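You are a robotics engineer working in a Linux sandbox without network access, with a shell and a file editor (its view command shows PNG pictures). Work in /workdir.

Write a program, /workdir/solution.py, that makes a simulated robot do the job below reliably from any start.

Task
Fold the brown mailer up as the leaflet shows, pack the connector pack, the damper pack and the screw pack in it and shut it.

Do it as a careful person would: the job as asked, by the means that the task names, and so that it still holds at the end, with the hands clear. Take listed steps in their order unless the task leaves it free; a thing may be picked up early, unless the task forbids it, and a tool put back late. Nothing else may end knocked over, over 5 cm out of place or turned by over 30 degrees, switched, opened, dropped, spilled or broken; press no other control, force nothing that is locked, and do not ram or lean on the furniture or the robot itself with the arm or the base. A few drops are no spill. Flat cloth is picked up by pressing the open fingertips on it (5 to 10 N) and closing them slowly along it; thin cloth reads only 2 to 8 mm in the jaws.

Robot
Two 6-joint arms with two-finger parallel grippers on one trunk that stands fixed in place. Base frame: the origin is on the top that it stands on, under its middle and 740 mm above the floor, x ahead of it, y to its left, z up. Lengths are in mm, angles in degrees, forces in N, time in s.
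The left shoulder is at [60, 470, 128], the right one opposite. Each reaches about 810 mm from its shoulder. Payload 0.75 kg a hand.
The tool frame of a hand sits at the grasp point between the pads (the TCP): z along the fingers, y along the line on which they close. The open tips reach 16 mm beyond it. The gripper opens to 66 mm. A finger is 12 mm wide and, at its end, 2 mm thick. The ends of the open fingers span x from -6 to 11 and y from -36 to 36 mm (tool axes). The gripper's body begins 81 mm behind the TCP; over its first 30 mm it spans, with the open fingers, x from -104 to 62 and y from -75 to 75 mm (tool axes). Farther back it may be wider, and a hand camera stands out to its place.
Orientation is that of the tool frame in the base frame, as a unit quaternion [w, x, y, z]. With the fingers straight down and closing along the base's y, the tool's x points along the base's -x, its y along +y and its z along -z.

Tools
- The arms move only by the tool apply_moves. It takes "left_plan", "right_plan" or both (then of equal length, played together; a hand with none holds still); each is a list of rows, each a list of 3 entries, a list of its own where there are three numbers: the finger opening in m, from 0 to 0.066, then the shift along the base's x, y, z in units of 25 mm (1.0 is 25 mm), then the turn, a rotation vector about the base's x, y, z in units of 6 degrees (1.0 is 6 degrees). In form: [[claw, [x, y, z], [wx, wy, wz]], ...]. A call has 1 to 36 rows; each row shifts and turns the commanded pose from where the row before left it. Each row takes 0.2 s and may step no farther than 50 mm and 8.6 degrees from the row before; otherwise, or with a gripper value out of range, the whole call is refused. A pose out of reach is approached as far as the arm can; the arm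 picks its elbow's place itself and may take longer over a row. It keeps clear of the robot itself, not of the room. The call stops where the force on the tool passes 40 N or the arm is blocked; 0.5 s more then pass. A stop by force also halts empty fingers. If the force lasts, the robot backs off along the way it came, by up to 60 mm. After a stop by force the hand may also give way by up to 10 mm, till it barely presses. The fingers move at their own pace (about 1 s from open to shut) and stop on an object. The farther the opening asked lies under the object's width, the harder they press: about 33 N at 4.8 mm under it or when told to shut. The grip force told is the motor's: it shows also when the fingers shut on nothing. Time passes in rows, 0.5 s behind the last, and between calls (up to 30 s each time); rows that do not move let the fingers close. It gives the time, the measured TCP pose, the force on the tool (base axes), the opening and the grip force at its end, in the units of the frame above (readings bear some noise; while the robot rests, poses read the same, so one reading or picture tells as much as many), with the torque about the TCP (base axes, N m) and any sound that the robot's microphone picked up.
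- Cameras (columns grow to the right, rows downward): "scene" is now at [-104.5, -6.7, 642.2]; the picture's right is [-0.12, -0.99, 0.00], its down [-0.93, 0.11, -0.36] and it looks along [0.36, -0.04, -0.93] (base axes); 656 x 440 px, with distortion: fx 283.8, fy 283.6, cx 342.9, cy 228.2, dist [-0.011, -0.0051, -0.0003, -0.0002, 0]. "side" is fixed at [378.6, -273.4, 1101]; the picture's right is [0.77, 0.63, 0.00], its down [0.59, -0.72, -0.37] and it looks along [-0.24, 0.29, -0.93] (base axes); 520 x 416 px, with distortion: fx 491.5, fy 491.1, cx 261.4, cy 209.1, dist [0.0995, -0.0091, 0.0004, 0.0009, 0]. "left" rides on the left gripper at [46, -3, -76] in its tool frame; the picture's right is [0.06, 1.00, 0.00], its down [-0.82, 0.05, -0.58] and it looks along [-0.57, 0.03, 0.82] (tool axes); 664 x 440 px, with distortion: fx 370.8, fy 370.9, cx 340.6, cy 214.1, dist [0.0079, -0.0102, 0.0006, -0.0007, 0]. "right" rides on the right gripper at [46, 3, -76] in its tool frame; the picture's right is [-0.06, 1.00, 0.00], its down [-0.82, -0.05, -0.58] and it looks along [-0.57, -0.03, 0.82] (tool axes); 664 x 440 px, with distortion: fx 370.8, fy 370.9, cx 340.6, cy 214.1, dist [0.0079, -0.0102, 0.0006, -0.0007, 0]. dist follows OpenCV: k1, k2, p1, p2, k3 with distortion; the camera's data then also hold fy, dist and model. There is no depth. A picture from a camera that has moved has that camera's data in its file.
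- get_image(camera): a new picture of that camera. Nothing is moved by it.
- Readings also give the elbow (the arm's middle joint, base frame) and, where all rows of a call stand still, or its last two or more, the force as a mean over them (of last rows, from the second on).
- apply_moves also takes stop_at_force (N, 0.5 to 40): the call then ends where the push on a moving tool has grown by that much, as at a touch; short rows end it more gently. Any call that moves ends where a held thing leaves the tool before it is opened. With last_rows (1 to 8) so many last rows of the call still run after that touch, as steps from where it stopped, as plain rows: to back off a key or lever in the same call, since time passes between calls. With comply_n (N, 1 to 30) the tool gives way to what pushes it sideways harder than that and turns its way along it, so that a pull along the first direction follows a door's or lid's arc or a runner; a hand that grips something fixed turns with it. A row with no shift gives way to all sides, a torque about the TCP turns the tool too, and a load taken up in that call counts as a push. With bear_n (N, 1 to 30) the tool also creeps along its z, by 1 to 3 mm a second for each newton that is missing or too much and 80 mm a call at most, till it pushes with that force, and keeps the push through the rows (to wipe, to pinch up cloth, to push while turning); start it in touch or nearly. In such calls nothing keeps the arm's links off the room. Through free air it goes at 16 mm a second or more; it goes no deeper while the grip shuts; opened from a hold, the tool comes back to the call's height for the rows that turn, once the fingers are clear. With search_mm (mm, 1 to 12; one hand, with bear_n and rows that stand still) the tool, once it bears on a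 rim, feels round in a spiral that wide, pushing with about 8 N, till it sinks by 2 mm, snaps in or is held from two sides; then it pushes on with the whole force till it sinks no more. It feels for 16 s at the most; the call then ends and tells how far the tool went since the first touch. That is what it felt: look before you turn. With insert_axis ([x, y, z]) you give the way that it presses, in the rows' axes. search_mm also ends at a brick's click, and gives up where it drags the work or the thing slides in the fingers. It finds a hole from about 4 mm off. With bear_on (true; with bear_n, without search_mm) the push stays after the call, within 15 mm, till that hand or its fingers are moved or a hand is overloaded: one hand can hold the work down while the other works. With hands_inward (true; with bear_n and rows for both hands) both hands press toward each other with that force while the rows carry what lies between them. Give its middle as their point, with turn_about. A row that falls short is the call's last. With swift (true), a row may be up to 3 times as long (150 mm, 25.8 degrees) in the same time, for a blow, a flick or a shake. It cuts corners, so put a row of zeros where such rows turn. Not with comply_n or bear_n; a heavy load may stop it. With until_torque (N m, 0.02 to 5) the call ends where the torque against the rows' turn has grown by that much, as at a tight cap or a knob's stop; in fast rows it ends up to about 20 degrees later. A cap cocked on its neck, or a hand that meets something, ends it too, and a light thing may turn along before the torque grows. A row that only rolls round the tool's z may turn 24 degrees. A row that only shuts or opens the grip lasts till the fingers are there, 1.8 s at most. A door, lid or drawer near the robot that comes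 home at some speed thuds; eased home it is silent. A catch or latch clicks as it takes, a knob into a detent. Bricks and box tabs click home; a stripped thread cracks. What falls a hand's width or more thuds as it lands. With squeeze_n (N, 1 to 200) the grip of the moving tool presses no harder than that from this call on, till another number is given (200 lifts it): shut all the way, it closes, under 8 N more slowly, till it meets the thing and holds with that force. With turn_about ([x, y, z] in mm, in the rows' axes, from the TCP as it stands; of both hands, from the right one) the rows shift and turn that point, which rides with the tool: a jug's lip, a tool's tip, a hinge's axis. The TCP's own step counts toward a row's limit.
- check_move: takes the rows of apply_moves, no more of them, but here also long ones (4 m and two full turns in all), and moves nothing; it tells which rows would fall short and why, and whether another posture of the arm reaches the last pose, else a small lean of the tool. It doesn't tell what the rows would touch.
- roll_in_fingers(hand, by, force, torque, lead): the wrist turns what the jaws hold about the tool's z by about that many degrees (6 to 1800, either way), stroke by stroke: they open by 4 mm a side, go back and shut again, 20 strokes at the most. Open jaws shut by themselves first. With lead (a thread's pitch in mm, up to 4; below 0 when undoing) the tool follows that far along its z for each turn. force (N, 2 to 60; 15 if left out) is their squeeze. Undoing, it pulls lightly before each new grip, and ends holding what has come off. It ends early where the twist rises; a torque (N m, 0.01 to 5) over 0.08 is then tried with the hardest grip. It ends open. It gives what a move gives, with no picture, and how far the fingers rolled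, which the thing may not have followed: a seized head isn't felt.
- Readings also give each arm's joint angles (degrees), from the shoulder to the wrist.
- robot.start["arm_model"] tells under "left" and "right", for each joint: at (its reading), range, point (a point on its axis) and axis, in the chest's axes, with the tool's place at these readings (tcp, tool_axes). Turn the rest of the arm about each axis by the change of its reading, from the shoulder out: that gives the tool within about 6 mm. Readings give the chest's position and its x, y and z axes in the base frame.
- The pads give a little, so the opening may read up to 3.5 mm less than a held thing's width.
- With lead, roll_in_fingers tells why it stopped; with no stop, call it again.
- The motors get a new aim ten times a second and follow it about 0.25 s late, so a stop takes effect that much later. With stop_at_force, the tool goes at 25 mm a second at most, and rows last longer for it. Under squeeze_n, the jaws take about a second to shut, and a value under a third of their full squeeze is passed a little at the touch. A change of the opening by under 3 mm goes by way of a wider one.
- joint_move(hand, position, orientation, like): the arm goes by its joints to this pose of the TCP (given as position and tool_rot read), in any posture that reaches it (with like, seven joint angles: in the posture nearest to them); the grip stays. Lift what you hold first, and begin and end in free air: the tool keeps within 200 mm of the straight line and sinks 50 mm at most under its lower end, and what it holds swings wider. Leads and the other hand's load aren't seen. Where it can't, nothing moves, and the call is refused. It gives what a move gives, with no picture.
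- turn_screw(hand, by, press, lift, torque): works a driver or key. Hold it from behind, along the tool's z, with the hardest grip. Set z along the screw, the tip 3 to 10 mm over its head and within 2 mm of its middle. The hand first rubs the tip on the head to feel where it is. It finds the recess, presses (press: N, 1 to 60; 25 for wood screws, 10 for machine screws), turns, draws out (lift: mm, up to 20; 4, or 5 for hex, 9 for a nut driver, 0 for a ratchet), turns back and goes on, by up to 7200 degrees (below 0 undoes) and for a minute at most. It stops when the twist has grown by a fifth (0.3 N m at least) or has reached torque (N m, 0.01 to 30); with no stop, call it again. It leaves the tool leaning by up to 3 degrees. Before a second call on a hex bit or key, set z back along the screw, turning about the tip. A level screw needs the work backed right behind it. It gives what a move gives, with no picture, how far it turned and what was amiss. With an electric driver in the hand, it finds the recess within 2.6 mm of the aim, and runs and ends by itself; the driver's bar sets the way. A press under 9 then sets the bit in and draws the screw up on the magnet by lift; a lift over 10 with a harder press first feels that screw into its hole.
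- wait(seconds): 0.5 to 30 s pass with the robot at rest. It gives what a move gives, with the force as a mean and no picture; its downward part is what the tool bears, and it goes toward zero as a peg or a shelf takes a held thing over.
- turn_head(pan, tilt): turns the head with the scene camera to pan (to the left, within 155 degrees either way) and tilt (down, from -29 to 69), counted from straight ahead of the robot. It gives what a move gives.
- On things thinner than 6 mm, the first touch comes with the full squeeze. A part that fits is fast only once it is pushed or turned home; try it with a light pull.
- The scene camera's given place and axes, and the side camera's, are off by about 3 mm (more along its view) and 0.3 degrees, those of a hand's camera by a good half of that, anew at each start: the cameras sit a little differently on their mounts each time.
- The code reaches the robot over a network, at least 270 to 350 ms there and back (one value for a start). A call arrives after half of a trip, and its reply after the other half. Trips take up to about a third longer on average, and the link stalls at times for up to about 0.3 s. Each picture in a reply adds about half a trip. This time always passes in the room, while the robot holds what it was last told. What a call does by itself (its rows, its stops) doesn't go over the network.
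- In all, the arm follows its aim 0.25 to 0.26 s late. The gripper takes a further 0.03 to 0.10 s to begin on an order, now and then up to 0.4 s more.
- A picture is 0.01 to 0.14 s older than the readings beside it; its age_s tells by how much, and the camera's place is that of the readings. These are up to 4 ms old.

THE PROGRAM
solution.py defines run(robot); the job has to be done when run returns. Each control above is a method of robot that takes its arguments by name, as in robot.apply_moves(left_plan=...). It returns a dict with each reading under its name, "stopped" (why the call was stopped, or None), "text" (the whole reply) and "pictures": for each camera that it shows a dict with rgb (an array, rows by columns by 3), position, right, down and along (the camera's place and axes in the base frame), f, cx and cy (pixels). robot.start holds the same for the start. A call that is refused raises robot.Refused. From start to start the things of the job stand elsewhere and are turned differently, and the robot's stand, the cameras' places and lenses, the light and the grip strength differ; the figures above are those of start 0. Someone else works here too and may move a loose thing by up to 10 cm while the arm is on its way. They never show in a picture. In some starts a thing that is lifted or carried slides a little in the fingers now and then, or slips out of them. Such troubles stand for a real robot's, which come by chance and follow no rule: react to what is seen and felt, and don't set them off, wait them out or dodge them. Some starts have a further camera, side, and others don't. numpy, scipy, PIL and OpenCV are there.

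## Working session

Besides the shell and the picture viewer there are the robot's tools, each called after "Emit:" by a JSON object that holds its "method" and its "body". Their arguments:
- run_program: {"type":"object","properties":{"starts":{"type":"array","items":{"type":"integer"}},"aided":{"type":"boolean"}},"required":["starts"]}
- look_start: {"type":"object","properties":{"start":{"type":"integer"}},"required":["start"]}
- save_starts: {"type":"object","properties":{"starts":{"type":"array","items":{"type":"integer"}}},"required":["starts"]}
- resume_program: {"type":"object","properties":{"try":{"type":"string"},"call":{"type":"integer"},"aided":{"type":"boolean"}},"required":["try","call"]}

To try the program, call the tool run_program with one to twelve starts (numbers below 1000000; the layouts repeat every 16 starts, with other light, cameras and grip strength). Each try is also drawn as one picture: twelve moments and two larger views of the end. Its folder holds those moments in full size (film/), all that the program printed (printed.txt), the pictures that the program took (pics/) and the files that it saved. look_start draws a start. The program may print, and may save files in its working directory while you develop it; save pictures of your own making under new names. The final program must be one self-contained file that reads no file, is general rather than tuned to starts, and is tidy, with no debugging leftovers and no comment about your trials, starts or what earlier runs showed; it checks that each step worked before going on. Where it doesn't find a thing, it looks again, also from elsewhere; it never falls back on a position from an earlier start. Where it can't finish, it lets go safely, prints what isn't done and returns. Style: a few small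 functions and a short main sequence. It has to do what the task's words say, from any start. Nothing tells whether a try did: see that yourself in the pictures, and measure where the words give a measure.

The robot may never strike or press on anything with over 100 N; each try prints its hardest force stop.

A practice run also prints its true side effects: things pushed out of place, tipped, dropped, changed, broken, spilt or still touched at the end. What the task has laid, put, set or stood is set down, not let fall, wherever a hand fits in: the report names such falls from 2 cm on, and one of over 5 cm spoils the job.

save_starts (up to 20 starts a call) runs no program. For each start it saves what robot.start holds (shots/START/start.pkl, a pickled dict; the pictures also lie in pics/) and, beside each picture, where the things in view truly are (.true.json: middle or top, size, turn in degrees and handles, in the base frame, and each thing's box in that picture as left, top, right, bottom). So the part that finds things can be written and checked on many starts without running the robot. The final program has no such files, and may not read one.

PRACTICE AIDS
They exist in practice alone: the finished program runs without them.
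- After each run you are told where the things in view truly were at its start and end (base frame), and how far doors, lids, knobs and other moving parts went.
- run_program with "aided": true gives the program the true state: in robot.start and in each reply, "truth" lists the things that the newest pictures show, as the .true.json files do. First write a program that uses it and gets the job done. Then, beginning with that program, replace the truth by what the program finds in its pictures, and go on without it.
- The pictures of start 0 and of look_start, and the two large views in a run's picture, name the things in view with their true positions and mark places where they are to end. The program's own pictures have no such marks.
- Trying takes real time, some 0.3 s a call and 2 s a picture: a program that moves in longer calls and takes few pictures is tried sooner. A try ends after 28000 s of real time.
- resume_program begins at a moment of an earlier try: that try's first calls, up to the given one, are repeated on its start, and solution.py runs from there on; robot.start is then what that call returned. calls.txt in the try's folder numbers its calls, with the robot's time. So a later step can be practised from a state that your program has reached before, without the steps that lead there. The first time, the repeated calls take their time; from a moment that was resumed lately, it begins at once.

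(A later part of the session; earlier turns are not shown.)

```bash
cd /workdir && cat solution.py | sed -n 1,460p
```

```text
"""Folds the brown mailer, packs the three packs in it and shuts it.

Lengths are in mm and angles in degrees. The mailer's frame lies under the middle of its base, with x toward its front wall.
L and R name the hands and the mailer's sides, and are the sign of their y.
"""
import re
from collections import namedtuple
from contextlib import suppress

import cv2
import numpy as np
from scipy.optimize import least_squares
from scipy.spatial.transform import Rotation as Rot

L, R = 1, -1
NAME = {L: 'left', R: 'right'}
TIP = np.array([4., 0, 16])
PLAY = np.array([.12, .5, .43, .24, .22, .2])


class Trouble(Exception):
    """A step did not work."""


def expect(fact, problem):
    if not fact:
        raise Trouble(problem)


def vec(*v): return np.array(v, float)
def cos(a): return np.cos(np.radians(a))
def sin(a): return np.sin(np.radians(a))
def euler(axes, angles): return Rot.from_euler(axes, angles, degrees=True)
def at_most(length, v): return v * length / max(length, np.linalg.norm(v))
def flat(x, y, yaw): return Frame(vec(x, y, 0), euler('z', yaw))


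class Frame:
    """A place and axes; for a hand, those of its fingertips, with the gap between them."""

    def __init__(self, at, rot, gap=0):
        self.at, self.rot, self.gap = at, rot, gap

    @property
    def yaw(self): return np.degrees(np.arctan2(*self.rot.apply([1, 0, 0])[1::-1]))
    def world(self, p): return self.at + self.rot.apply(p)
    def local(self, p): return self.rot.inv().apply(p - self.at)
    def shifted(self, x=0, y=0, z=0): return Frame(self.at + (x, y, z), self.rot, self.gap)
    def back(self, by): return Frame(self.world((0, 0, -by)), self.rot, self.gap)
    def opened(self, gap): return Frame(self.at, self.rot, gap)
    def carry(self, other): return Frame(self.world(other.at), self.rot * other.rot, other.gap)
    def relative(self, other): return Frame(self.local(other.at), self.rot.inv() * other.rot, other.gap)

    def hinged(self, point, axis, angle):
        rot = self.rot * Rot.from_rotvec(vec(*axis) * angle, degrees=True)
        return Frame(self.world(point) - rot.apply(point), rot)

    def hand(self, p, heading, pitch, roll=0, gap=0, side=L):
        """A hand's pose in this frame; with no roll the jaws close sideways. Side R mirrors it."""
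        return self.carry(Frame(vec(*p) * (1, side, 1), euler('ZYZ', [side * heading, 90 + pitch, side * roll]), gap))


def shoulder(h): return vec(60, 470 * h, 128)


def forward(h, q):
    fore = euler('ZY', [q[0], q[1] + q[2]])
    tool = fore * euler('ZYZ', q[3:])
    elbow = shoulder(h) + euler('ZY', q[:2]).apply([60, 0, 300])
    return Frame(elbow + fore.apply([0, 0, 300]) + tool.apply(TIP + (0, 0, 199.7)), tool)


def joints(h, pose):
    wrist = pose.world(-TIP - (0, 0, 199.7)) - shoulder(h)
    span, upper, crank = min(np.linalg.norm(wrist), 605), np.hypot(60, 300), np.arctan2(60, 300)
    waist = np.arctan2(wrist[1], wrist[0])
    lean = np.arctan2(np.hypot(*wrist[:2]), wrist[2]) - np.arccos((upper ** 2 + span ** 2 - 300 ** 2) / (2 * upper * span))
    bend = np.arccos((span ** 2 - upper ** 2 - 300 ** 2) / (600 * upper))
    hand = (Rot.from_euler('ZY', [waist, lean + bend]).inv() * pose.rot).as_euler('ZYZ')
    return np.degrees(np.r_[waist, lean - crank, bend + crank, hand])


def droop(q):
    """By how many degrees each joint gives way under the arm's own weight."""
    _, a, b, c, d, _ = (q + np.eye(7, 6)).T
    height = 486 * cos(a) - 97 * sin(a) + (351 + 100 * cos(d)) * cos(a + b) - 100 * sin(a + b) * sin(d) * cos(c)
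    return (height[6] - height[:6]) * (0, .092, .068, .266, .139, 0)


def with_offsets(h, pose, offsets):
    q = joints(h, pose)
    moved = forward(h, q + offsets)
    return Frame(pose.at + moved.at - forward(h, q).at, moved.rot, pose.gap)


def between(h, start, end, n):
    """n steps from start to end: the tips go straight, the wrist turns by its joints."""
    turns = np.linspace(joints(h, start), joints(h, end), n + 1)
    places = np.linspace([*start.at, start.gap], [*end.at, end.gap], n + 1)
    return [Frame(p[:3], forward(h, q).rot, p[3]) for p, q in zip(places, turns)]


def rows_needed(h, start, end, step):
    way = between(h, start, end, 6)
    swing = 6 * max(np.degrees((b.rot * a.rot.inv()).magnitude()) for a, b in zip(way, way[1:]))
    return int(max(swing / 7.8, np.linalg.norm(end.at - start.at) / step, abs(end.gap - start.gap) / 13)) + 1


class Arms:
    """Moves the hands through poses, allowing for the joints' offsets, droop and friction."""

    def __init__(self, robot):
        self.robot, self.now, self.clicks = robot, robot.start, 0
        self.offsets = {h: np.zeros(6) for h in NAME}
        self.goal = {h: self.reading(h) for h in NAME}
        self.restart()

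    def restart(self):
        """At the start and after a stop, the robot's aim is where the hands are."""
        self.lead = {h: np.zeros(6) for h in NAME}
        self.goal = {h: self.pose(h).opened(self.goal[h].gap) for h in NAME}
        self.sent = {h: with_offsets(h, self.reading(h), -droop(joints(h, self.reading(h)))) for h in NAME}

    def reading(self, h):
        rot = Rot.from_quat(np.roll(self.now[NAME[h] + '_tool_rot'], -1))
        return Frame(self.now[NAME[h] + '_position'] + rot.apply(TIP), rot, self.now[NAME[h] + '_finger_gap'])

    def pose(self, h): return with_offsets(h, self.reading(h), self.offsets[h])
    def force(self, h): return vec(*self.now[NAME[h] + '_wrist_force'])
    def aim(self, h, pose): return with_offsets(h, pose, self.lead[h] - droop(joints(h, pose)) - self.offsets[h])

    def row(self, h, pose):
        self.lead[h] = np.clip(self.lead[h] + 2 * (joints(h, pose) - joints(h, self.goal[h])), -PLAY, PLAY)
        old, new = self.sent[h], self.aim(h, pose)
        shift = at_most(49, new.world(-TIP) - old.world(-TIP))
        turn = at_most(8.5, (new.rot * old.rot.inv()).as_rotvec(degrees=True))
        rot = Rot.from_rotvec(turn, degrees=True) * old.rot
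        self.sent[h], self.goal[h] = Frame(old.world(-TIP) + shift + rot.apply(TIP), rot), pose
        return [float(np.clip(pose.gap, 0, 66)) / 1000, (shift / 25).tolist(), (turn / 6).tolist()]

    def move(self, paths, step=40, rest=0, loose=False, **options):
        """Leads each hand through its poses, step mm a row, then stands still for rest rows.

        With loose, the fingers only guide the work, and the move goes on where it slides out of them."""
        paths = {h: [self.goal[h], *np.ravel(paths.get(h, []))] for h in NAME}
        poses = []
        for k in range(max(map(len, paths.values())) - 1):
            legs = {h: (p[min(k, len(p) - 1)], p[min(k + 1, len(p) - 1)]) for h, p in paths.items()}
            n = max(rows_needed(h, *leg, step) for h, leg in legs.items())
            poses += zip(*[between(h, *leg, n)[1:] for h, leg in legs.items()])
        poses += poses[-1:] * rest
        while poses:
            plans = {NAME[h] + '_plan': [self.row(h, p[i]) for p in poses[:36]] for i, h in enumerate(paths)}
            self.now = self.robot.apply_moves(**plans, **options)
            self.clicks += self.now['text'].count('click')
            if self.now['stopped'] or 'out of reach' in self.now['text']:
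                self.restart()
                slid = re.search(r'row (\d+).*left the tool', self.now['text'])
                expect(loose and slid, self.now['stopped'] or 'a pose is out of reach')
                poses = poses[int(slid[1]) - 1:]
            else:
                poses = poses[36:]

    def swing(self, poses):
        """Takes each hand to its pose by the joints, elbow up; this also clears what stops have added to its aim."""
        for h, pose in poses.items():
            aim = self.aim(h, pose)
            with suppress(self.robot.Refused):
                self.now = self.robot.joint_move(hand=NAME[h], position=aim.world(-TIP).tolist(),
                                                 orientation=np.roll(aim.rot.as_quat(), 1).tolist(),
                                                 like=np.insert(joints(h, aim), 2, 0).tolist())
                self.sent[h], self.goal[h] = aim, pose

    def pinch(self, *hands):
        self.move({h: self.goal[h].opened(0) for h in hands}, rest=2)
        expect(all(1 < self.reading(h).gap < 9 for h in hands), 'the card is not between the fingers')

    def unload(self, h):
        """Raises the aim until the hand no longer presses down."""
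        self.move({h: self.goal[h].shifted(z=self.pose(h).at[2] + 1 - self.goal[h].at[2])})

    def press(self, h, force, way=vec(0, 0, -1)):
        """Shifts the aim that way until the hand presses with about that force."""
        for _ in range(12):
            short = force + self.force(h) @ way
            if short < 2:
                return
            self.move({h: self.goal[h].shifted(*way * np.clip(short * .4, 2, 5))})
        raise Trouble('the hand found nothing to press on')


def blank():
    """The mailer's panels, name: (parent, point on the crease, its axis, clockwise outline), as they lie flat."""
    def both(half): return half + [(x, -y) for x, y in half[::-1]]
    panels = {'base': (None, None, None, both([(-59.2, 98.2), (59.2, 98.2)])),
              'front': ('base', (59.2, 0), (0, -1), both([(59.2, 95), (121.5, 95)])),
              'back': ('base', (-59.2, 0), (0, 1), both([(-122, 95), (-59.2, 95)])),
              'lid': ('back', (-122, 0), (0, 1), both([(-235, 87), (-122, 87)])),
              'tuck': ('lid', (-235, 0), (0, 1), both([(-291, 62), (-285, 75), (-272, 81), (-235, 81)]))}
    ear = [(61.1, 95), (61.1, 149), (104, 149), (118, 124), (119, 95)]
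    for h in NAME:
        for name, parent, y, outline in (
                ('front ear', 'front', 95, ear), ('back ear', 'back', 95, [(-x, y) for x, y in ear[::-1]]),
                ('outer', 'base', 98.2, [(-60, 98.2), (-60, 161.4), (60, 161.4), (60, 98.2)]),
                ('top', ('outer', h), 161.4, [(-56, 161.4), (-56, 168.2), (56, 168.2), (56, 161.4)]),
                ('inner', ('top', h), 168.2, [(-56, 168.2), (-53, 229.5), (53, 229.5), (56, 168.2)]),
                ('wing', 'lid', 87, [(-229, 87), (-210, 140), (-172, 140), (-152, 130), (-135, 113), (-126, 97), (-125, 87)])):
            panels[name, h] = (parent, (0, h * y), (h, 0), [(x, h * y) for x, y in outline[::h]])
    return panels


PANELS = blank()
PANS = (0, 35, -35)


def folded(box, angles):
    """For each panel, the frame that takes it from the flat blank to where it is at these crease angles."""
    frames = {'base': box}
    for name, (parent, point, axis, _) in PANELS.items():
        if parent:
            frames[name] = frames[parent].hinged((*point, 1.5), (*axis, 0), angles[name]) if angles.get(name) else frames[parent]
    return frames


def rim(outline):
    """Points along an outline, and the outward normals there."""
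    points, normals = [], []
    for a, b in zip(outline, outline[1:] + outline[:1]):
        side = vec(*b, 0) - (*a, 0)
        n = max(1, int(np.linalg.norm(side) / 5))
        points += [(*a, 1.5) + side * (i + .5) / n for i in range(n)]
        normals += [vec(-side[1], side[0], 0) / np.linalg.norm(side)] * n
    return np.array(points), np.array(normals)


RIMS = {name: rim(panel[3]) for name, panel in PANELS.items()}


def sample(image, px):
    found = cv2.remap(image, np.float32(px).reshape(len(px), -1, 2), None, cv2.INTER_LINEAR, borderMode=cv2.BORDER_REPLICATE)
    return found.reshape(px.shape[:-1] + image.shape[2:])


class View:
    """A picture with its camera."""

    def __init__(self, picture, hand=None, reading=None):
        self.hand, self.reading = hand, reading
        self.told = self.camera = Frame(vec(*picture['position']), Rot.from_matrix(np.transpose([picture[k] for k in ('right', 'down', 'along')])))
        self.focal, self.middle = vec(picture['f'], picture.get('fy', picture['f'])), vec(picture['cx'], picture['cy'])
        self.dist = picture.get('dist', [0] * 5)
        self.rgb = cv2.GaussianBlur(np.float32(picture['rgb']), (0, 0), .8)
        self.warmth = (self.rgb[..., 0] - self.rgb[..., 2]) / (self.rgb.sum(2) + 30)
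        bright = self.rgb.max(2)
        dark = cv2.morphologyEx(np.uint8((bright < .42 * np.percentile(bright, 90)) & (abs(self.warmth) < .1)), cv2.MORPH_OPEN, np.ones((5, 5)))
        self.dark = np.float32(cv2.dilate(dark, np.ones((9, 9))))

    def pixels(self, points):
        p = (points - self.camera.at) @ self.camera.rot.as_matrix()
        x, y = np.moveaxis(p[..., :2] / np.maximum(p[..., 2:], 5), -1, 0)
        k1, k2, p1, p2, k3 = self.dist
        r = np.minimum(x * x + y * y, 2.5)
        k = 1 + k1 * r + k2 * r ** 2 + k3 * r ** 3 + 2 * p1 * y + 2 * p2 * x
        return np.stack([x * k + p2 * r, y * k + p1 * r], -1) * self.focal + self.middle

    def shows(self, px):
        """Which of these pixels are in the picture and not on one of the robot's dark limbs."""
        return np.all((px > 2) & (px < vec(*self.dark.shape[::-1]) - 3), -1) & (sample(self.dark, px) < .1)

    def silhouette(self, frames):
        mask = np.zeros_like(self.dark)
        for name, frame in frames.items():
            corners = frame.world([(*p, z) for p in PANELS[name][3] for z in (0, 3)])
            cv2.fillConvexPoly(mask, cv2.convexHull(np.int32(self.pixels(corners).round())), 1)
        return mask

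    def contour(self, frames, reach):
        """Per panel: its points on the model's silhouette, their pixels, the outward direction and reach (mm) in pixels."""
        mask = self.silhouette(frames)
        for name, frame in frames.items():
            points, normals = RIMS[name]
            eye = frame.local(self.camera.at) - points
            points = points - np.outer(np.sign(eye[:, 2] * (eye * normals).sum(1)), (0, 0, 1.5))
            px = self.pixels(frame.world(points))
            out = (self.pixels(frame.world(points + np.cross(normals, (0, 0, 1)))) - px) @ [[0, -1], [1, 0]] * np.sign(eye[:, 2:])
            out /= np.linalg.norm(out, axis=1, keepdims=True) + 1e-9
            span = np.clip(reach * self.focal[0] / np.linalg.norm(eye, axis=1, keepdims=True), 2, 60)
            good = (sample(mask, px + 3 * out) + sample(mask, px + (span + 2) * out) < .1) & self.shows(px)
            if good.any():
                yield name, points[good], px[good], out[good], span[good]

    def step(self, px, out):
        """How much warmer the colour is on the inner side of these pixels than on the outer."""
        return sample(self.warmth, px - out) - sample(self.warmth, px + out)

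    def matches(self, frames, reach):
        """Pairs the model's silhouette with the card's edge near it."""
        for name, points, px, out, span in self.contour(frames, reach):
            probes = px + np.multiply.outer(np.linspace(-1, 1, 41), out * span)
            drop = self.step(probes, 1.5 * out)
            edge = probes[drop.argmax(0), np.arange(len(px))]
            good = (drop.max(0) > .045) & self.shows(edge)
            if good.any():
                yield self, name, points[good], edge[good], (out / span)[good]

    def agreement(self, frames):
        """The share of the model's silhouette that lies on an edge of the card."""
        steps = [self.step(px, 2 * out) for _, _, px, out, _ in self.contour(frames, 2)]
        return np.mean(np.concatenate(steps + [np.zeros(10)]) > .045)


class Eyes:
    """Keeps a model of the mailer, and of the errors of joints and cameras, fitted to pictures."""

    def __init__(self, arms):
        self.arms, self.pan, self.edge, self.pole_stop = arms, None, None, None
        self.mounts = {h: np.zeros(6) for h in (L, R, None)}
        self.mailer = {**dict.fromkeys(PANELS, 0.), 'place': vec(180, -40, 0)}

    @property
    def box(self): return flat(*self.mailer['place'])

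    @box.setter
    def box(self, frame): self.mailer['place'] = vec(*frame.at[:2], frame.yaw)

    def look(self, h=None, pan=0):
        """A view from a hand or, with none, from the head."""
        if pan != self.pan:
            self.pan = pan
            self.arms.robot.turn_head(pan=pan, tilt=63)
        name = NAME.get(h, 'scene')
        return self.aim(View(self.arms.robot.get_image(camera=name)['pictures'][name], h, h and self.arms.reading(h)))

    def aim(self, view):
        h, camera = view.hand, view.told
        if h:
            camera = with_offsets(h, view.reading, self.arms.offsets[h]).carry(view.reading.relative(camera))
        view.camera = camera.carry(Frame(self.mounts[h][:3], Rot.from_rotvec(self.mounts[h][3:], degrees=True)))
        return view

    def fit(self, views, free, reaches=(16, 12, 8, 6, 4, 3, 2, 2)):
        """Adjusts free, a list of (dict, key, spread), to the pictures."""
        starts = [np.copy(store[key]) for store, key, _ in free]
        x = np.zeros(sum(s.size for s in starts))

        def adopt(x):
            for (store, key, spread), start, part in zip(free, starts, np.split(x, np.cumsum([s.size for s in starts]))):
                store[key] = start + spread * part.reshape(start.shape)
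            for view in views:
                self.aim(view)
            return folded(self.box, self.mailer)

        def misses(x):
            frames = adopt(x)
            return 4 * np.concatenate([((view.pixels(frames[name].world(points)) - edge) * out).sum(1)
                                       for view, name, points, edge, out in pairs])
        for reach in reaches:
            frames = adopt(x)
            pairs = [pair for view in views for pair in view.matches(frames, reach)]
            if not pairs:
                break
            miss = misses(x)
            slopes = np.array([misses(x + .01 * unit) - miss for unit in np.eye(len(x))]) / .01
            change = np.zeros_like(x)
            for _ in range(8):
                weighted = slopes * .3 / (1 + (miss + change @ slopes) ** 2)
                change = -np.linalg.solve(weighted @ slopes.T + np.eye(len(x)), weighted @ miss + x)
            x = x + change
        adopt(x)

    def calibrate(self, views):
        free = [(self.mailer, 'place', vec(8, 8, 2)), (self.mounts, None, vec(3, 3, 5, .3, .3, .3))]
        for h in NAME:
            free += [(self.arms.offsets, h, vec(1, 1, 1, 3, 3, 3)), (self.mounts, h, vec(2, 2, 3, .2, .2, .2))]
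        self.fit(views, free, (25, 20, 14, 10, 6, 4, 2, 1.5, 1.5))

    def search(self, view, far=160, turn=60):
        """Puts the model where its silhouette suits the picture best, within far mm and turn degrees."""
        shifts = np.arange(-far, far + 1, 8)
        grid = np.array([(x, y, 0) for x in shifts for y in shifts])
        best = []
        for yaw in np.arange(-turn, turn + 1, 4):
            place = self.mailer['place'] + (0, 0, yaw)
            frames = folded(flat(*place), self.mailer)
            steps = [view.step(view.pixels(frames[name].world(points[::3]) + grid[:, None]), 4 * out[::3])
                     for name, points, _, out, _ in view.contour(frames, 8)]
            score = np.clip(np.hstack(steps), -.15, .15).mean(1)
            best.append((score.max(), *place + grid[score.argmax()]))
        self.mailer['place'] = vec(*max(best)[1:])

    def score(self, views, angles={}):
        frames = folded(self.box, {**self.mailer, **angles})
        return sum(view.agreement(frames) for view in views)

    def sweep(self, views, crease):
        """Tries the crease at all angles, and takes one that suits the pictures clearly better."""
        score, angle = max((self.score(views, {crease: a}), a) for a in range(-14, 110, 7))
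        if score > self.score(views) + .11:
            self.mailer[crease] = angle

    def locate(self, hands, *creases):
        """Measures where the mailer is and how far these creases are bent, with the head's and these hands' cameras."""
        free = [(self.mailer, 'place', vec(10, 10, 3))] + [(self.mailer, c, 15) for c in creases]
        expected = dict(self.mailer)
        for tries, pan in enumerate((0, *PANS)):
            views = [self.look(h, pan) for h in (None, *hands)]
            if tries:
                self.search(views[0])
            self.fit(views, free)
            for crease in creases:
                self.sweep(views, crease)
            self.fit(views, free, (6, 4, 3, 2))
            if self.score(views[:1]) > .7 - .05 * tries:
                return self.box
            self.mailer.update(expected)
        raise Trouble('the mailer is not to be seen')

    def confirm(self, hands, crease, angle, *others):
        """Checks that a crease has stayed bent to about that angle."""
        self.mailer[crease] = angle
        self.locate(hands, *others, crease)
        expect(self.mailer[crease] > angle / 2, 'the crease has not stayed bent')
        return self.box


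def table_edge(view):
    """The x at which the table's colour ends."""
    xs = np.arange(220, 520)
    profile = np.percentile(sample(view.warmth, view.pixels(vec(*[[(x, y, 0) for y in range(-350, 200, 5)] for x in xs]))), 15, axis=1)
    return xs[4 + np.argmax(profile[8:] - profile[:-8])]


PACKS = {'connector': (70, 52, 32), 'damper': (90, 28, 22), 'screw': (60, 40, 20)}
HUES = {'connector': (-.6, .8, -.2), 'damper': (-.7, 0, .7), 'screw': (.4, .4, -.8)}
Pack = namedtuple('Pack', 'place width height')


def tint(image, name): return image / (image.sum(2, keepdims=True) + 30) @ HUES[name]


def rectangles(masks, length, width):
    """The patches in these masks as rectangles, each with its misfit to that size."""
    for mask in masks:
        for blob in cv2.findContours(np.uint8(mask), cv2.RETR_LIST, cv2.CHAIN_APPROX_SIMPLE)[0]:
            middle, (a, b), yaw = cv2.minAreaRect(blob)
            a, b, yaw = (a, b, yaw) if a > b else (b, a, yaw + 90)
            yield abs(a - length) + abs(b - width) + 50 * (1 - cv2.contourArea(cv2.convexHull(blob)) / (a * b + 1)), middle, vec(a, b), yaw


def labels(image, name):
    """The white patches in an image that have the size of the pack's label and its colour around them."""
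    def patch(margin):
        corners = np.int32(cv2.boxPoints((middle, tuple(size + margin), yaw)).round())
        return cv2.fillConvexPoly(np.zeros(white.shape, np.uint8), corners, 1) > 0
    white, colour, (length, width, _) = 2 * image.min(2) - image.max(2), tint(image, name), PACKS[name]
    for misfit, middle, size, yaw in rectangles((white > level for level in range(12, 220, 6)), .93 * length, .85 * width):
        if misfit < 12 and np.percentile(colour[patch(5) & ~patch(-1)], 92) > np.median(colour[patch(-4)]) + .025:
            yield misfit, *middle, yaw
```

```bash
cd /workdir && cat solution.py | sed -n 460,920p
```

```text
def bare_faces(image, name, width, sides):
    """The patches that stand out in the pack's colour and have the size of a face, give or take its visible sides."""
    colour, length = tint(image, name), PACKS[name][0]
    ground, peak = np.sort(colour, None)[[-4 * length * width, -length * width // 2]]
    for misfit, middle, _, yaw in rectangles((colour > level for level in np.arange(ground + .025, peak, .01)), length + sides / 2, width + sides / 2):
        if misfit < 14 + sides:
            yield misfit + 12, *middle, yaw


def find_pack(view, name, x, y, far):
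    """The pack as it lies within far mm of (x, y), label up or overturned; None if it is not seen."""
    def plan(height): return sample(view.rgb, view.pixels(np.dstack([x + columns, y + rows, np.full(rows.shape, 9 + height)])))
    (rows, columns), upright = np.mgrid[-far:far, -far:far], PACKS[name][1:]
    slant = np.linalg.norm(view.camera.at[:2] - (x, y)) / view.camera.at[2]
    found = [(*label, *upright) for label in labels(plan(upright[1]), name)]
    for width, height in (upright, upright[::-1]):
        found += [(*face, width, height) for face in bare_faces(plan(height), name, width, slant * height)]
    if found:
        _, column, row, yaw, width, height = min(found)
        handiest = np.interp(y - far + row, (100, 300), (10, -80))
        return Pack(flat(column, row, (yaw - handiest + 90) % 180 - 90 + handiest).shifted(x - far, y - far, 9), width, height)


TABLE = flat(0, 0, 0)
SLOTS = {'connector': -51, 'damper': 6, 'screw': 54}  # each pack's y in the mailer


def front(box, angle): return box.hinged((59.2, 0, 1.5), (0, -1, 0), angle)
def rear(box, angle): return box.hinged((-59.2, 0, 1.5), (0, 1, 0), angle)
def lid_at(box, angle): return box.carry(Frame(vec(-59.2, 0, 64.3), euler('y', angle)))
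def glide(box, goal): return [flat(*p) for p in np.linspace([*box.at[:2], box.yaw], [*goal.at[:2], goal.yaw], 5)[1:]]
def aside(h): return TABLE.hand((300, 260, 170), -75, 65, -30, 66, h)
def wall_grip(box, h, angle, gap=0): return front(box, angle).hand((90, 58, 1.5), 204, 0, -90, gap, h)


def survey(arms, eyes):
    """Finds the blank and the table's edge, and learns from the blank how far joints and cameras are off."""
    arms.swing({h: aside(h) for h in NAME})
    arms.move({h: aside(h) for h in NAME}, rest=1)
    over = flat(*eyes.locate([]).at[:2], 0)
    views = [eyes.look(h) for h in (None, L, R)]
    for pose in (((40, 120, 160), -90, 25, -130), ((-30, 100, 110), -90, 55, -90), ((-30, 90, 130), -90, 90, -90),
                 ((0, 150, 120), -90, 90, 0), ((120, 100, 100), -135, 70, 0)):
        arms.move({h: over.hand(*pose, 66, h) for h in NAME}, rest=1)
        views += [eyes.look(h) for h in NAME]
    eyes.calibrate(views)
    expect(eyes.score(views) > .55 * len(views), 'the pictures of the blank do not agree')
    eyes.edge = table_edge(views[0])
    arms.move({h: aside(h) for h in NAME})


def tow_to_edge(arms, eyes):
    """Slides the blank under a fingertip until its front wall overhangs the table."""
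    for _ in range(5):
        box = eyes.locate(NAME)
        way = (eyes.edge + 4, -190) - box.world((59, -30, 0))[:2]
        if abs(way[0]) < 12 and abs(way[1]) < 45:
            return box
        pin = TABLE.hand(box.world((20, 0, 3)), 70, 80)
        arms.move({R: [pin.shifted(z=70), pin.shifted(z=20)]})
        arms.move({R: pin.shifted(z=-3)}, step=6)
        stroke = way * (1.05 + 14 / np.linalg.norm(way))
        parts = int(np.linalg.norm(stroke) / 45) + 1
        for _ in range(parts):
            arms.press(R, 8)
            arms.move({R: arms.goal[R].shifted(*stroke / parts)}, step=8)
        here = Frame(arms.pose(R).at, pin.rot)
        arms.move({R: [here, here.shifted(z=30), aside(R)]})
        eyes.box = box.shifted(*way)
    raise Trouble('the blank does not follow the finger')


def raise_front_wall(arms, eyes):
    box, goal = tow_to_edge(arms, eyes), flat(295, -200, -15)
    grip = TABLE.hand((92, -75, 1.5), 135, 0, 90)
    shut, pin = front(box, 35).carry(grip), TABLE.hand(box.world((0, 10, 3)), -70, 48)
    def near(x, z): return shut.shifted(*box.rot.apply((x, 0, z))).opened(66)
    arms.move({R: [near(10, 50), near(32, 25)], L: [pin.shifted(z=70), pin.shifted(z=20)]})
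    arms.move({R: near(32, -10), L: pin.shifted(z=-6)}, step=8)
    arms.press(L, 10)
    arms.move({R: [near(-10, -10), shut]}, step=15)
    arms.pinch(R)
    arms.move({R: [front(b, a).carry(grip) for b, a in zip([box] + glide(box, goal), (60, 70, 80, 90, 102))],
               L: [pin.shifted(z=50), aside(L)]})
    arms.move({R: [front(goal, a).carry(grip) for a in (80, 60)]})
    free = arms.goal[R].opened(26)
    arms.move({R: [free, free.back(40).shifted(z=50), aside(R)]})
    eyes.box = goal
    eyes.confirm(NAME, 'front', 50)


def take_front_wall(arms, eyes, h):
    def grip(angle, gap=0): return wall_grip(eyes.box, h, angle, gap)
    ready = grip(min(eyes.mailer['front'], 88), 40)
    arms.move({h: [grip(88, 40).back(130), ready.back(55)]})
    arms.move({h: [ready.opened(24), ready.opened(0), ready.opened(0), grip(88)]}, step=20)
    arms.pinch(h)
    eyes.mailer['front'] = 88


def carry(arms, eyes, h, *goals, both=False):
    """The hand that grips the mailer slides it through the goals; with both, the other hand goes along."""
    arms.unload(h)
    way = [eyes.box] + [b for start, goal in zip((eyes.box, *goals), goals) for b in glide(start, goal)]
    arms.move({k: [b.carry(way[0].relative(arms.goal[k])) for b in way] for k in (NAME if both else [h])})
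    eyes.box = way[-1]


def park(arms, eyes, h, *goals):
    carry(arms, eyes, h, *goals)
    arms.press(h, 10)


def let_go(arms, h):
    free = Frame(arms.pose(h).at, arms.goal[h].rot)
    arms.move({h: [free, free.opened(24), free.opened(24).back(70), aside(h)]})


def raise_back_wall(arms, eyes):
    """With the lid over the table's edge, one hand pins the base while the other lifts the lid and creases the wall."""
    def push(angle, r, y=10, swing=0, off=2):
        pitch = np.interp(angle, [0, 30, 70, 110, 165], [30, 15, 15, 22, 38])
        return box.hand(rear(TABLE, angle).world((-59.2 - r, y, -off)), -swing, pitch)
    eyes.locate(NAME, 'front', 'back')
    take_front_wall(arms, eyes, R)
    carry(arms, eyes, R, flat(295, -210, -60), flat(eyes.edge - 46, -150, -90))
    arms.move({R: [wall_grip(eyes.box, R, a) for a in (105, 120, 138, 138, 120, 100, 78)]})
    free = arms.goal[R].opened(24)
    arms.move({R: [free, free.back(70), eyes.box.hand((90, 0, 150), 180, 60, 90)]})
    box = eyes.confirm([L], 'front', 67)
    hold, steep, under = box.hand((18, 10, 4), 180, 60, 90), box.hand((5, 10, 20), 180, 72, 90), push(0, 222, 66, 20, 20)
    arms.move({R: [steep.shifted(z=80), steep, hold.shifted(z=15)], L: [under.shifted(y=25, z=110), under.shifted(y=25), under]})
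    arms.move({R: hold.shifted(z=-8)}, step=10)
    arms.press(R, 18)
    arms.move({L: [push(*p) for p in ((8, 220, 66, 20), (20, 215, 60, 20), (35, 205, 50, 20), (50, 190, 40, 15),
                                      (65, 170, 25, 10), (75, 120, 10, 10), (75, 50, 10, 10))]}, step=25)
    arms.move({L: [push(a, 50) for a in (120, 135, 145, 152)]}, step=6, rest=2)
    arms.move({L: [push(a, 52, off=6) for a in (150, 125, 100, 75)]}, step=20)
    arms.move({R: [hold.shifted(z=5), hold.back(20).shifted(z=20), hold.back(70).shifted(z=30), hold.back(140), aside(R)],
               L: [push(70, 70, off=70), push(70, 70, 150, 20, 100), aside(L)]})
    eyes.mailer['lid'] = -14
    eyes.confirm(NAME, 'back', 65)


def fold_ear(arms, eyes, h, end):
    """Sweeps an ear in with the shut fingers; end is 1 at the front wall and -1 at the back wall."""
    def push(angle, off=7):
        inward, y = 42 * sin(angle) - off * cos(angle), 95 + 42 * cos(angle) + off * sin(angle) / 3
        p = end * (59.2 + 12 * cos(wall) - inward * sin(wall)), y, max(24, 12 + inward * cos(wall))
        return box.hand(p, -90 + end * np.interp(angle, [-20, 45, 120, 160], [-25, 0, 0, 12]), 38, -90, side=h)
    park(arms, eyes, -h, flat(240, -70 - 45 * h * (end < 0), -25 * h))
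    box = eyes.locate([h], 'back', 'lid')
    wall = eyes.mailer['front' if end > 0 else 'back']
    ready = push(-20, 22)
    arms.move({h: [ready.back(20).shifted(z=60), ready.back(20), ready]})
    arms.move({h: [push(a) for a in np.linspace(-10, 120 + wall / 2, 10)]}, step=10)
    arms.move({h: [push(a) for a in (140, 115, 90)] + [push(90).back(100)]}, step=20)
    arms.move({h: box.hand((15 - 20 * end, 175, 120), -100, 82, -40 * end, 66, h)}, rest=1)
    eyes.confirm([h], ('front ear' if end > 0 else 'back ear', h), 75, 'back')
    arms.move({h: aside(h)})


def over_side(box, h, y, z, pitch, gap=0):
    """A pose beside the side wall, with the upper fingertip at (y, z)."""
    p = np.interp(y, [110, 200], [10, 25]), y + gap / 2 * sin(pitch), z - gap / 2 * cos(pitch)
    return box.hand(p, -90, pitch, -90, gap, h)


def raise_side(arms, eyes, h):
    """Brings the side flap over the table's edge and lifts it from below; one that is rolled over is shorter."""
    park(arms, eyes, -h, flat(eyes.edge - 58, -60, -25 * h))
    box, r = eyes.locate([h], 'back', 'lid'), 55 if eyes.mailer['inner', h] > 50 else 105
    arms.move({h: [over_side(box, h, *p) for p in ((265, 110, 30), (265, 40, 15), (255, -25, 10), (205, -25, 10), (203, -2, 10))]})
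    arms.move({h: [over_side(box, h, 98.2 + r * cos(a), 1.5 + r * sin(a), 10.5 + a / 4) for a in (13, 28, 43, 58, 73, 88, 94)]}, step=15)
    eyes.mailer['outer', h] = 45


def square_at_pole(arms, eyes):
    """Stands the back wall against the foot of the camera's pole, and eases off until the side has just room to roll in."""
    outward, held, prop = flat(0, 0, -40), arms.pose(R).relative(eyes.box), eyes.box.relative(arms.goal[L])
    carry(arms, eyes, R, *[outward.carry(flat(x, y, 0)) for x, y in ((245, -55), (185, 35), (120, -5), (104, -10))], both=True)
    arms.press(R, 15, outward.world((-1, 0, .2)))
    stop, lead = Frame(arms.pose(R).at, arms.goal[R].rot), 8
    for _ in range(6):
        eased = stop.shifted(*outward.world((lead, 0, 1)))
        arms.move({R: eased, L: eased.carry(held).carry(prop.shifted(y=4))})
        arms.press(R, 12)
        short = 6.5 - outward.local(arms.pose(R).at - stop.at)[0]
        if abs(short) < 1.2:
            break
        lead += short
    eyes.box = arms.pose(R).carry(held)
    eyes.pole_stop = outward.local(eyes.box.at)[0]


def roll_side(arms, eyes, h):
    """Rolls the inner wall over the ears, between the open fingers."""
    way = ((104, 90, 35, 58), (80, 87, 40, 58), (68, 76, 48, 58), (59, 66, 52, 56), (54, 52, 67, 53), (54, 34, 82, 49),
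           (63, 16, 90, 40), (71, 12, 90, 32))
    arms.move({h: [over_side(eyes.box, h, *p) for p in way]}, step=8, loose=True)
    eyes.mailer['inner', h] = 100


def lock_side(arms, eyes, h):
    """Clamps the inner wall lightly to the outer one, strokes it down until its tabs click, and presses its top level."""
    def clamp(z, gap, y=98): arms.move({h: eyes.box.hand((10, y, z), -90, 93, -90, gap, h)}, rest=2, loose=True)
    for z, gap in ((20, 22), (32, 16), (26, 8)):
        clamp(z, gap)
    for z, gap in ((14, 8), (9, 7), (4, 6), (0, 5), (-5, 4), (-10, 4)):
        if not arms.clicks and arms.force(h)[2] < 24:
            clamp(z, gap, 106 - z / 3)
    arms.unload(h)
    clamp(15, 26)
    clamp(90, 26)
    above, top = over_side(eyes.box, h, 90, 100, 30), over_side(eyes.box, h, 78, 59, 30)
    arms.move({h: [above, top.shifted(z=16)]})
    arms.move({h: top}, step=8)
    arms.press(h, 18)
    arms.move({h: [above, aside(h)]})
    expect(arms.clicks, 'the tabs did not click home')


def fold_side(arms, eyes, h):
    eyes.locate(NAME, 'front', 'back', ('outer', h), ('inner', h))
    take_front_wall(arms, eyes, -h)
    if eyes.mailer['outer', h] + eyes.mailer['inner', h] < 30:
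        fold_ear(arms, eyes, h, 1)
        fold_ear(arms, eyes, h, -1)
    if not arms.clicks:
        raise_side(arms, eyes, h)
        if h == L:
            square_at_pole(arms, eyes)
        roll_side(arms, eyes, h)
        lock_side(arms, eyes, h)
    eyes.mailer.update({(name, h): 90 for name in ('front ear', 'back ear', 'outer', 'top', 'inner')}, back=88, lid=-12)
    park(arms, eyes, -h, flat(240, -20, 10) if h == L else flat(210, -20, 35))
    let_go(arms, -h)
    arms.swing(arms.goal)
    arms.clicks = 0


def pack_grip(pack, spare=0, z=None): return pack.place.hand((0, 0, z or pack.height - 12), 180, 66, 180, pack.width + spare)
def holds(arms, pack): return abs(arms.pose(L).gap - pack.width) < 9
def in_slot(box, name, pack): return pack and all(abs(box.local(pack.place.at)[:2] - (0, SLOTS[name])) < (30, 18))


def look_in(arms, eyes, name):
    """The pack as it lies in the mailer, or None."""
    y = SLOTS[name] / 2
    above = eyes.box.hand((10, y, 95), 180, 55, 180, 66)
    arms.move({L: above}, step=20, rest=1)
    pack = find_pack(eyes.look(L), name, *eyes.box.world((0, y, 0))[:2], 110)
    arms.move({L: [above.back(50), aside(L)]})
    return pack


def spot(arms, eyes, name):
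    arms.move({L: aside(L)})
    for pan in PANS:
        if pack := find_pack(eyes.look(pan=pan), name, 140, 200, 300):
            return pack
    pack = look_in(arms, eyes, name)
    expect(pack, 'the pack is not to be seen')
    return pack


def approach(arms, eyes, name):
    """Comes down over the pack until two looks from the hand agree on where it lies."""
    pack, height = spot(arms, eyes, name), 105
    for _ in range(8):
        arms.move({L: pack_grip(pack).shifted(z=height).opened(66)}, rest=1)
        seen = find_pack(eyes.look(L), name, *pack.place.at[:2], 90)
        if seen and height < 100 and np.linalg.norm(seen.place.at - pack.place.at) < 5:
            return seen
        pack, height = (seen, 85) if seen else (spot(arms, eyes, name), 105)
    raise Trouble('the pack is not found from near')


def lean_at(y):
    """How far the hand leans to keep clear of walls and packs, at that y of the mailer."""
    return np.interp(y, (-80, -51, 6, 54, 80, 110, 140, 180), (-16, -8, -8, 8, 16, -20, -14, 0))


def drag_from_wall(arms, box, pack):
    """One fingertip drags the pack away from the left wall, while the other keeps the wall from following."""
    def spread(gap, z): return box.carry(Frame(vec(x, 83 - gap * cos(20), z), euler('x', 20))).hand((0, gap / 2, 0), 180, 66, 180, gap)
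    x = box.local(pack.place.at)[0]
    arms.move({L: [spread(9, 75).shifted(*box.rot.apply((0, -15, 0))), spread(9, pack.height + 8)]}, step=10)
    arms.press(L, 9)
    z = arms.goal[L].at[2] - spread(9, 0).at[2]
    arms.move({L: [spread(gap, z) for gap in range(13, 38, 4)]}, rest=2)
    arms.move({L: spread(37, 90)}, step=20)


def close_on(arms, box, pack):
    """Feels on both sides of the pack for what it lies on, and shuts the fingers near its top."""
    lean = lean_at(box.local(pack.place.at)[1])
    pack = pack._replace(place=pack.place.hinged((0, 0, pack.height - 7), pack.place.relative(box).rot.apply((1, 0, 0)), lean))
    dip = (pack.width + 12) / 2 * abs(sin(lean))
    with suppress(Trouble):
        arms.move({L: [pack_grip(pack, 12, z) for z in (65, 40, 10 + dip)]}, step=10, stop_at_force=12)
    arms.press(L, 9, pack.place.rot.apply((0, 0, -1)))
    pack.place.at[2] = arms.pose(L).at[2] - 2 - dip
    arms.move({L: pack_grip(pack, 12)})
    arms.move({L: arms.goal[L].opened(0)}, rest=2)
    return pack._replace(width=arms.pose(L).gap)


def lay(arms, pack, *way):
    """Carries the held pack that way, sets it down at its place and lets go."""
    down = pack_grip(pack, 6)
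    arms.move({L: [p.opened(0) for p in (arms.goal[L].shifted(z=70), *way, down.shifted(z=70))]})
    for z in (28, 18, 8, 0):
        if arms.force(L)[2] < 12:
            arms.move({L: down.shifted(z=z).opened(0)}, step=10)
    arms.move({L: arms.goal[L].opened(down.gap)}, rest=2)
    arms.move({L: down.shifted(z=60)}, step=20)


def put_in(arms, eyes, name):
    """Lays a pack in its slot; one that has fallen into it stays there if no finger fits beside it."""
    box, seen = eyes.locate([R]), approach(arms, eyes, name)
    if 75 < box.local(seen.place.at)[1] + seen.width / 2 < 100:
        drag_from_wall(arms, box, seen)
        raise Trouble('the pack lay too close to the wall')
    pack = close_on(arms, box, seen)
    if not holds(arms, seen):
        expect(in_slot(box, name, seen), 'the fingers missed the pack')
        return withdraw(arms)
    box, y = eyes.locate([R]), SLOTS[name]
    laid = pack._replace(place=box.carry(Frame(vec(-3, y, 5), euler('x', lean_at(y)))))
    entry = np.clip(box.local(pack.place.at), (0, -90, 100), (25, 140, 100)) - (0, y, 0)
    try:
        lay(arms, laid, *[pack_grip(laid).shifted(*p) for p in box.rot.apply([entry, (5, 0, 95)])])
    except Trouble:
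        if holds(arms, pack):
            lay(arms, pack)
        raise
    pack = look_in(arms, eyes, name) or spot(arms, eyes, name)
    expect(in_slot(eyes.locate([R]), name, pack), 'the pack does not lie where it was put')


def watch(arms):
    """Turns both hands' cameras on the mailer where it stands at the pole."""
    arms.move({h: TABLE.hand((195, 215, 230), -113, 58, 0, 66, h) for h in NAME}, rest=1)


def bend_tuck(arms, eyes):
    def grip(angle, gap=0):
        return lid_at(eyes.box, eyes.mailer['lid']).hinged((0, 0, 113), (0, 1, 0), angle).hand((0, 60, 143), -90, 30, 0, gap, R)
    eyes.locate(NAME)
    take_front_wall(arms, eyes, L)
    park(arms, eyes, L, flat(265, -10, 25))
    eyes.locate([R], 'tuck')
    ready = grip(eyes.mailer['tuck'], 60)
    arms.move({R: [ready.back(110), ready.back(40)]})
    arms.move({R: ready}, step=15)
    arms.pinch(R)
    arms.move({R: [grip(a) for a in (20, 40, 60, 80, 100, 122)]})
    arms.move({R: [grip(a) for a in (100, 80, 60)]})
    arms.move({R: [grip(60, 40), grip(60, 40).back(110), aside(R)]})
    park(arms, eyes, L, flat(180, -16, 0), flat(122, -16, 0))
    let_go(arms, L)
    watch(arms)
    eyes.confirm(NAME, 'tuck', 57, 'lid')


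def fold_wings(arms, eyes):
    """Folds both wings in, tips the lid until they enter the box, and backs the box against the pole's foot."""
    def grip(h, lid, wing, gap=0):
        return lid_at(eyes.box, lid).hinged((0, 87 * h, 0), (0, 0, -h), wing).hand((0, 117, 58), -90, 46, 0, gap, h)
    lean = eyes.mailer['lid']
    ready = {h: grip(h, lean, 0, 50) for h in NAME}
    arms.move({h: [ready[h].shifted(90, 35 * h, 48), ready[h].shifted(-10, 5 * h, 48)] for h in NAME})
    arms.move({h: [ready[h], ready[h].opened(5)] for h in NAME}, step=15, rest=2)
    arms.move({h: [grip(h, lean, a, 5 * (a < 50)) for a in (5, 10, 15, 20, 30, 45, 50, 70, 92)] for h in NAME}, loose=True)
    arms.pinch(L, R)
    arms.move({h: [grip(h, a, 92) for a in (0, 10, 20, 30, 38)] for h in NAME}, step=10)
    eyes.box = flat(eyes.pole_stop - 5, -14, 0)
    arms.move({h: grip(h, 38, 92) for h in NAME}, step=10)


def leave_wing(arms, h):
    free = arms.goal[h].opened(18)
    arms.move({h: free}, rest=2)
    arms.move({h: [free.back(58), aside(h).opened(0), aside(h)]})


def tuck_in(arms, eyes):
    """One finger brings the lid down while the other holds the tuck flap in until it is behind the front wall."""
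    def astride(lid, pitch, gap, z):
        return lid_at(eyes.box, lid).hand((-2 + gap / 2 * sin(pitch), 15, z + gap / 2 * cos(pitch)), 0, pitch, 90, gap)
    leave_wing(arms, L)
    ready = astride(38, 36, 58, 88)
    arms.move({L: [ready.back(70).shifted(y=100, z=30), ready.back(70)]})
    arms.move({L: ready}, step=10)
    leave_wing(arms, R)
    arms.move({L: [astride(42, 51, 47, 86), astride(48, 66, 36, 79)]}, step=8, loose=True)
    arms.move({L: [astride(a, 66, 36, 79) for a in (56, 62, 69)]}, step=5, loose=True)
    expect(arms.pose(L).at[2] - arms.goal[L].at[2] < 12, 'the tuck flap met the front wall')
    for pose in ((73, 32, 46, 86), (82, 20, 55, 88), (92, 10, 60, 88)):
        arms.move({L: astride(*pose)}, step=8, loose=True)
    arms.press(L, 9)
    arms.move({L: [arms.goal[L].shifted(z=50), aside(L)]}, step=20)
    eyes.mailer.update(dict.fromkeys(PANELS, 90))


def shut_lid(arms, eyes):
    def measure(*creases):
        watch(arms)
        eyes.locate(NAME, *creases)
        return min(eyes.mailer[c] for c in creases)
    if measure('lid') < 20:
        fold_wings(arms, eyes)
        tuck_in(arms, eyes)
    expect(measure('lid', 'tuck', ('wing', L), ('wing', R)) > 70, 'the lid is not shut')


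def withdraw(arms):
    """Lets go and draws both hands clear."""
    for h in NAME:
        free = arms.pose(h).opened(min(arms.pose(h).gap + 18, 66))
        out = free.back(58)
        for pose in (free, out, out.shifted(z=max(0, 150 - out.at[2])), aside(h)):
            with suppress(Trouble):
                arms.move({h: pose}, step=20, rest=1, loose=True)
    arms.swing(arms.goal)


def attempt(step, arms, eyes, *args):
    for _ in range(6):
        try:
            step(arms, eyes, *args)
            return True
        except (Trouble, arms.robot.Refused) as problem:
            print(f'{step.__name__}: {problem}')
            withdraw(arms)
    return False


JOB = [('find the blank', survey), ('raise the front wall', raise_front_wall), ('raise the back wall', raise_back_wall),
       *[(f'fold the {NAME[h]} side', fold_side, h) for h in NAME], *[(f'put the {name} pack in', put_in, name) for name in PACKS],
       ('bend the tuck flap', bend_tuck), ('shut the lid', shut_lid)]


def run(robot):
    arms = Arms(robot)
    eyes = Eyes(arms)
    for i, (_, step, *args) in enumerate(JOB):
        if not attempt(step, arms, eyes, *args):
            print('Not done:', ', '.join(what for what, *_ in JOB[i:]))
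            return
    print('The mailer is folded, packed and shut.')
```

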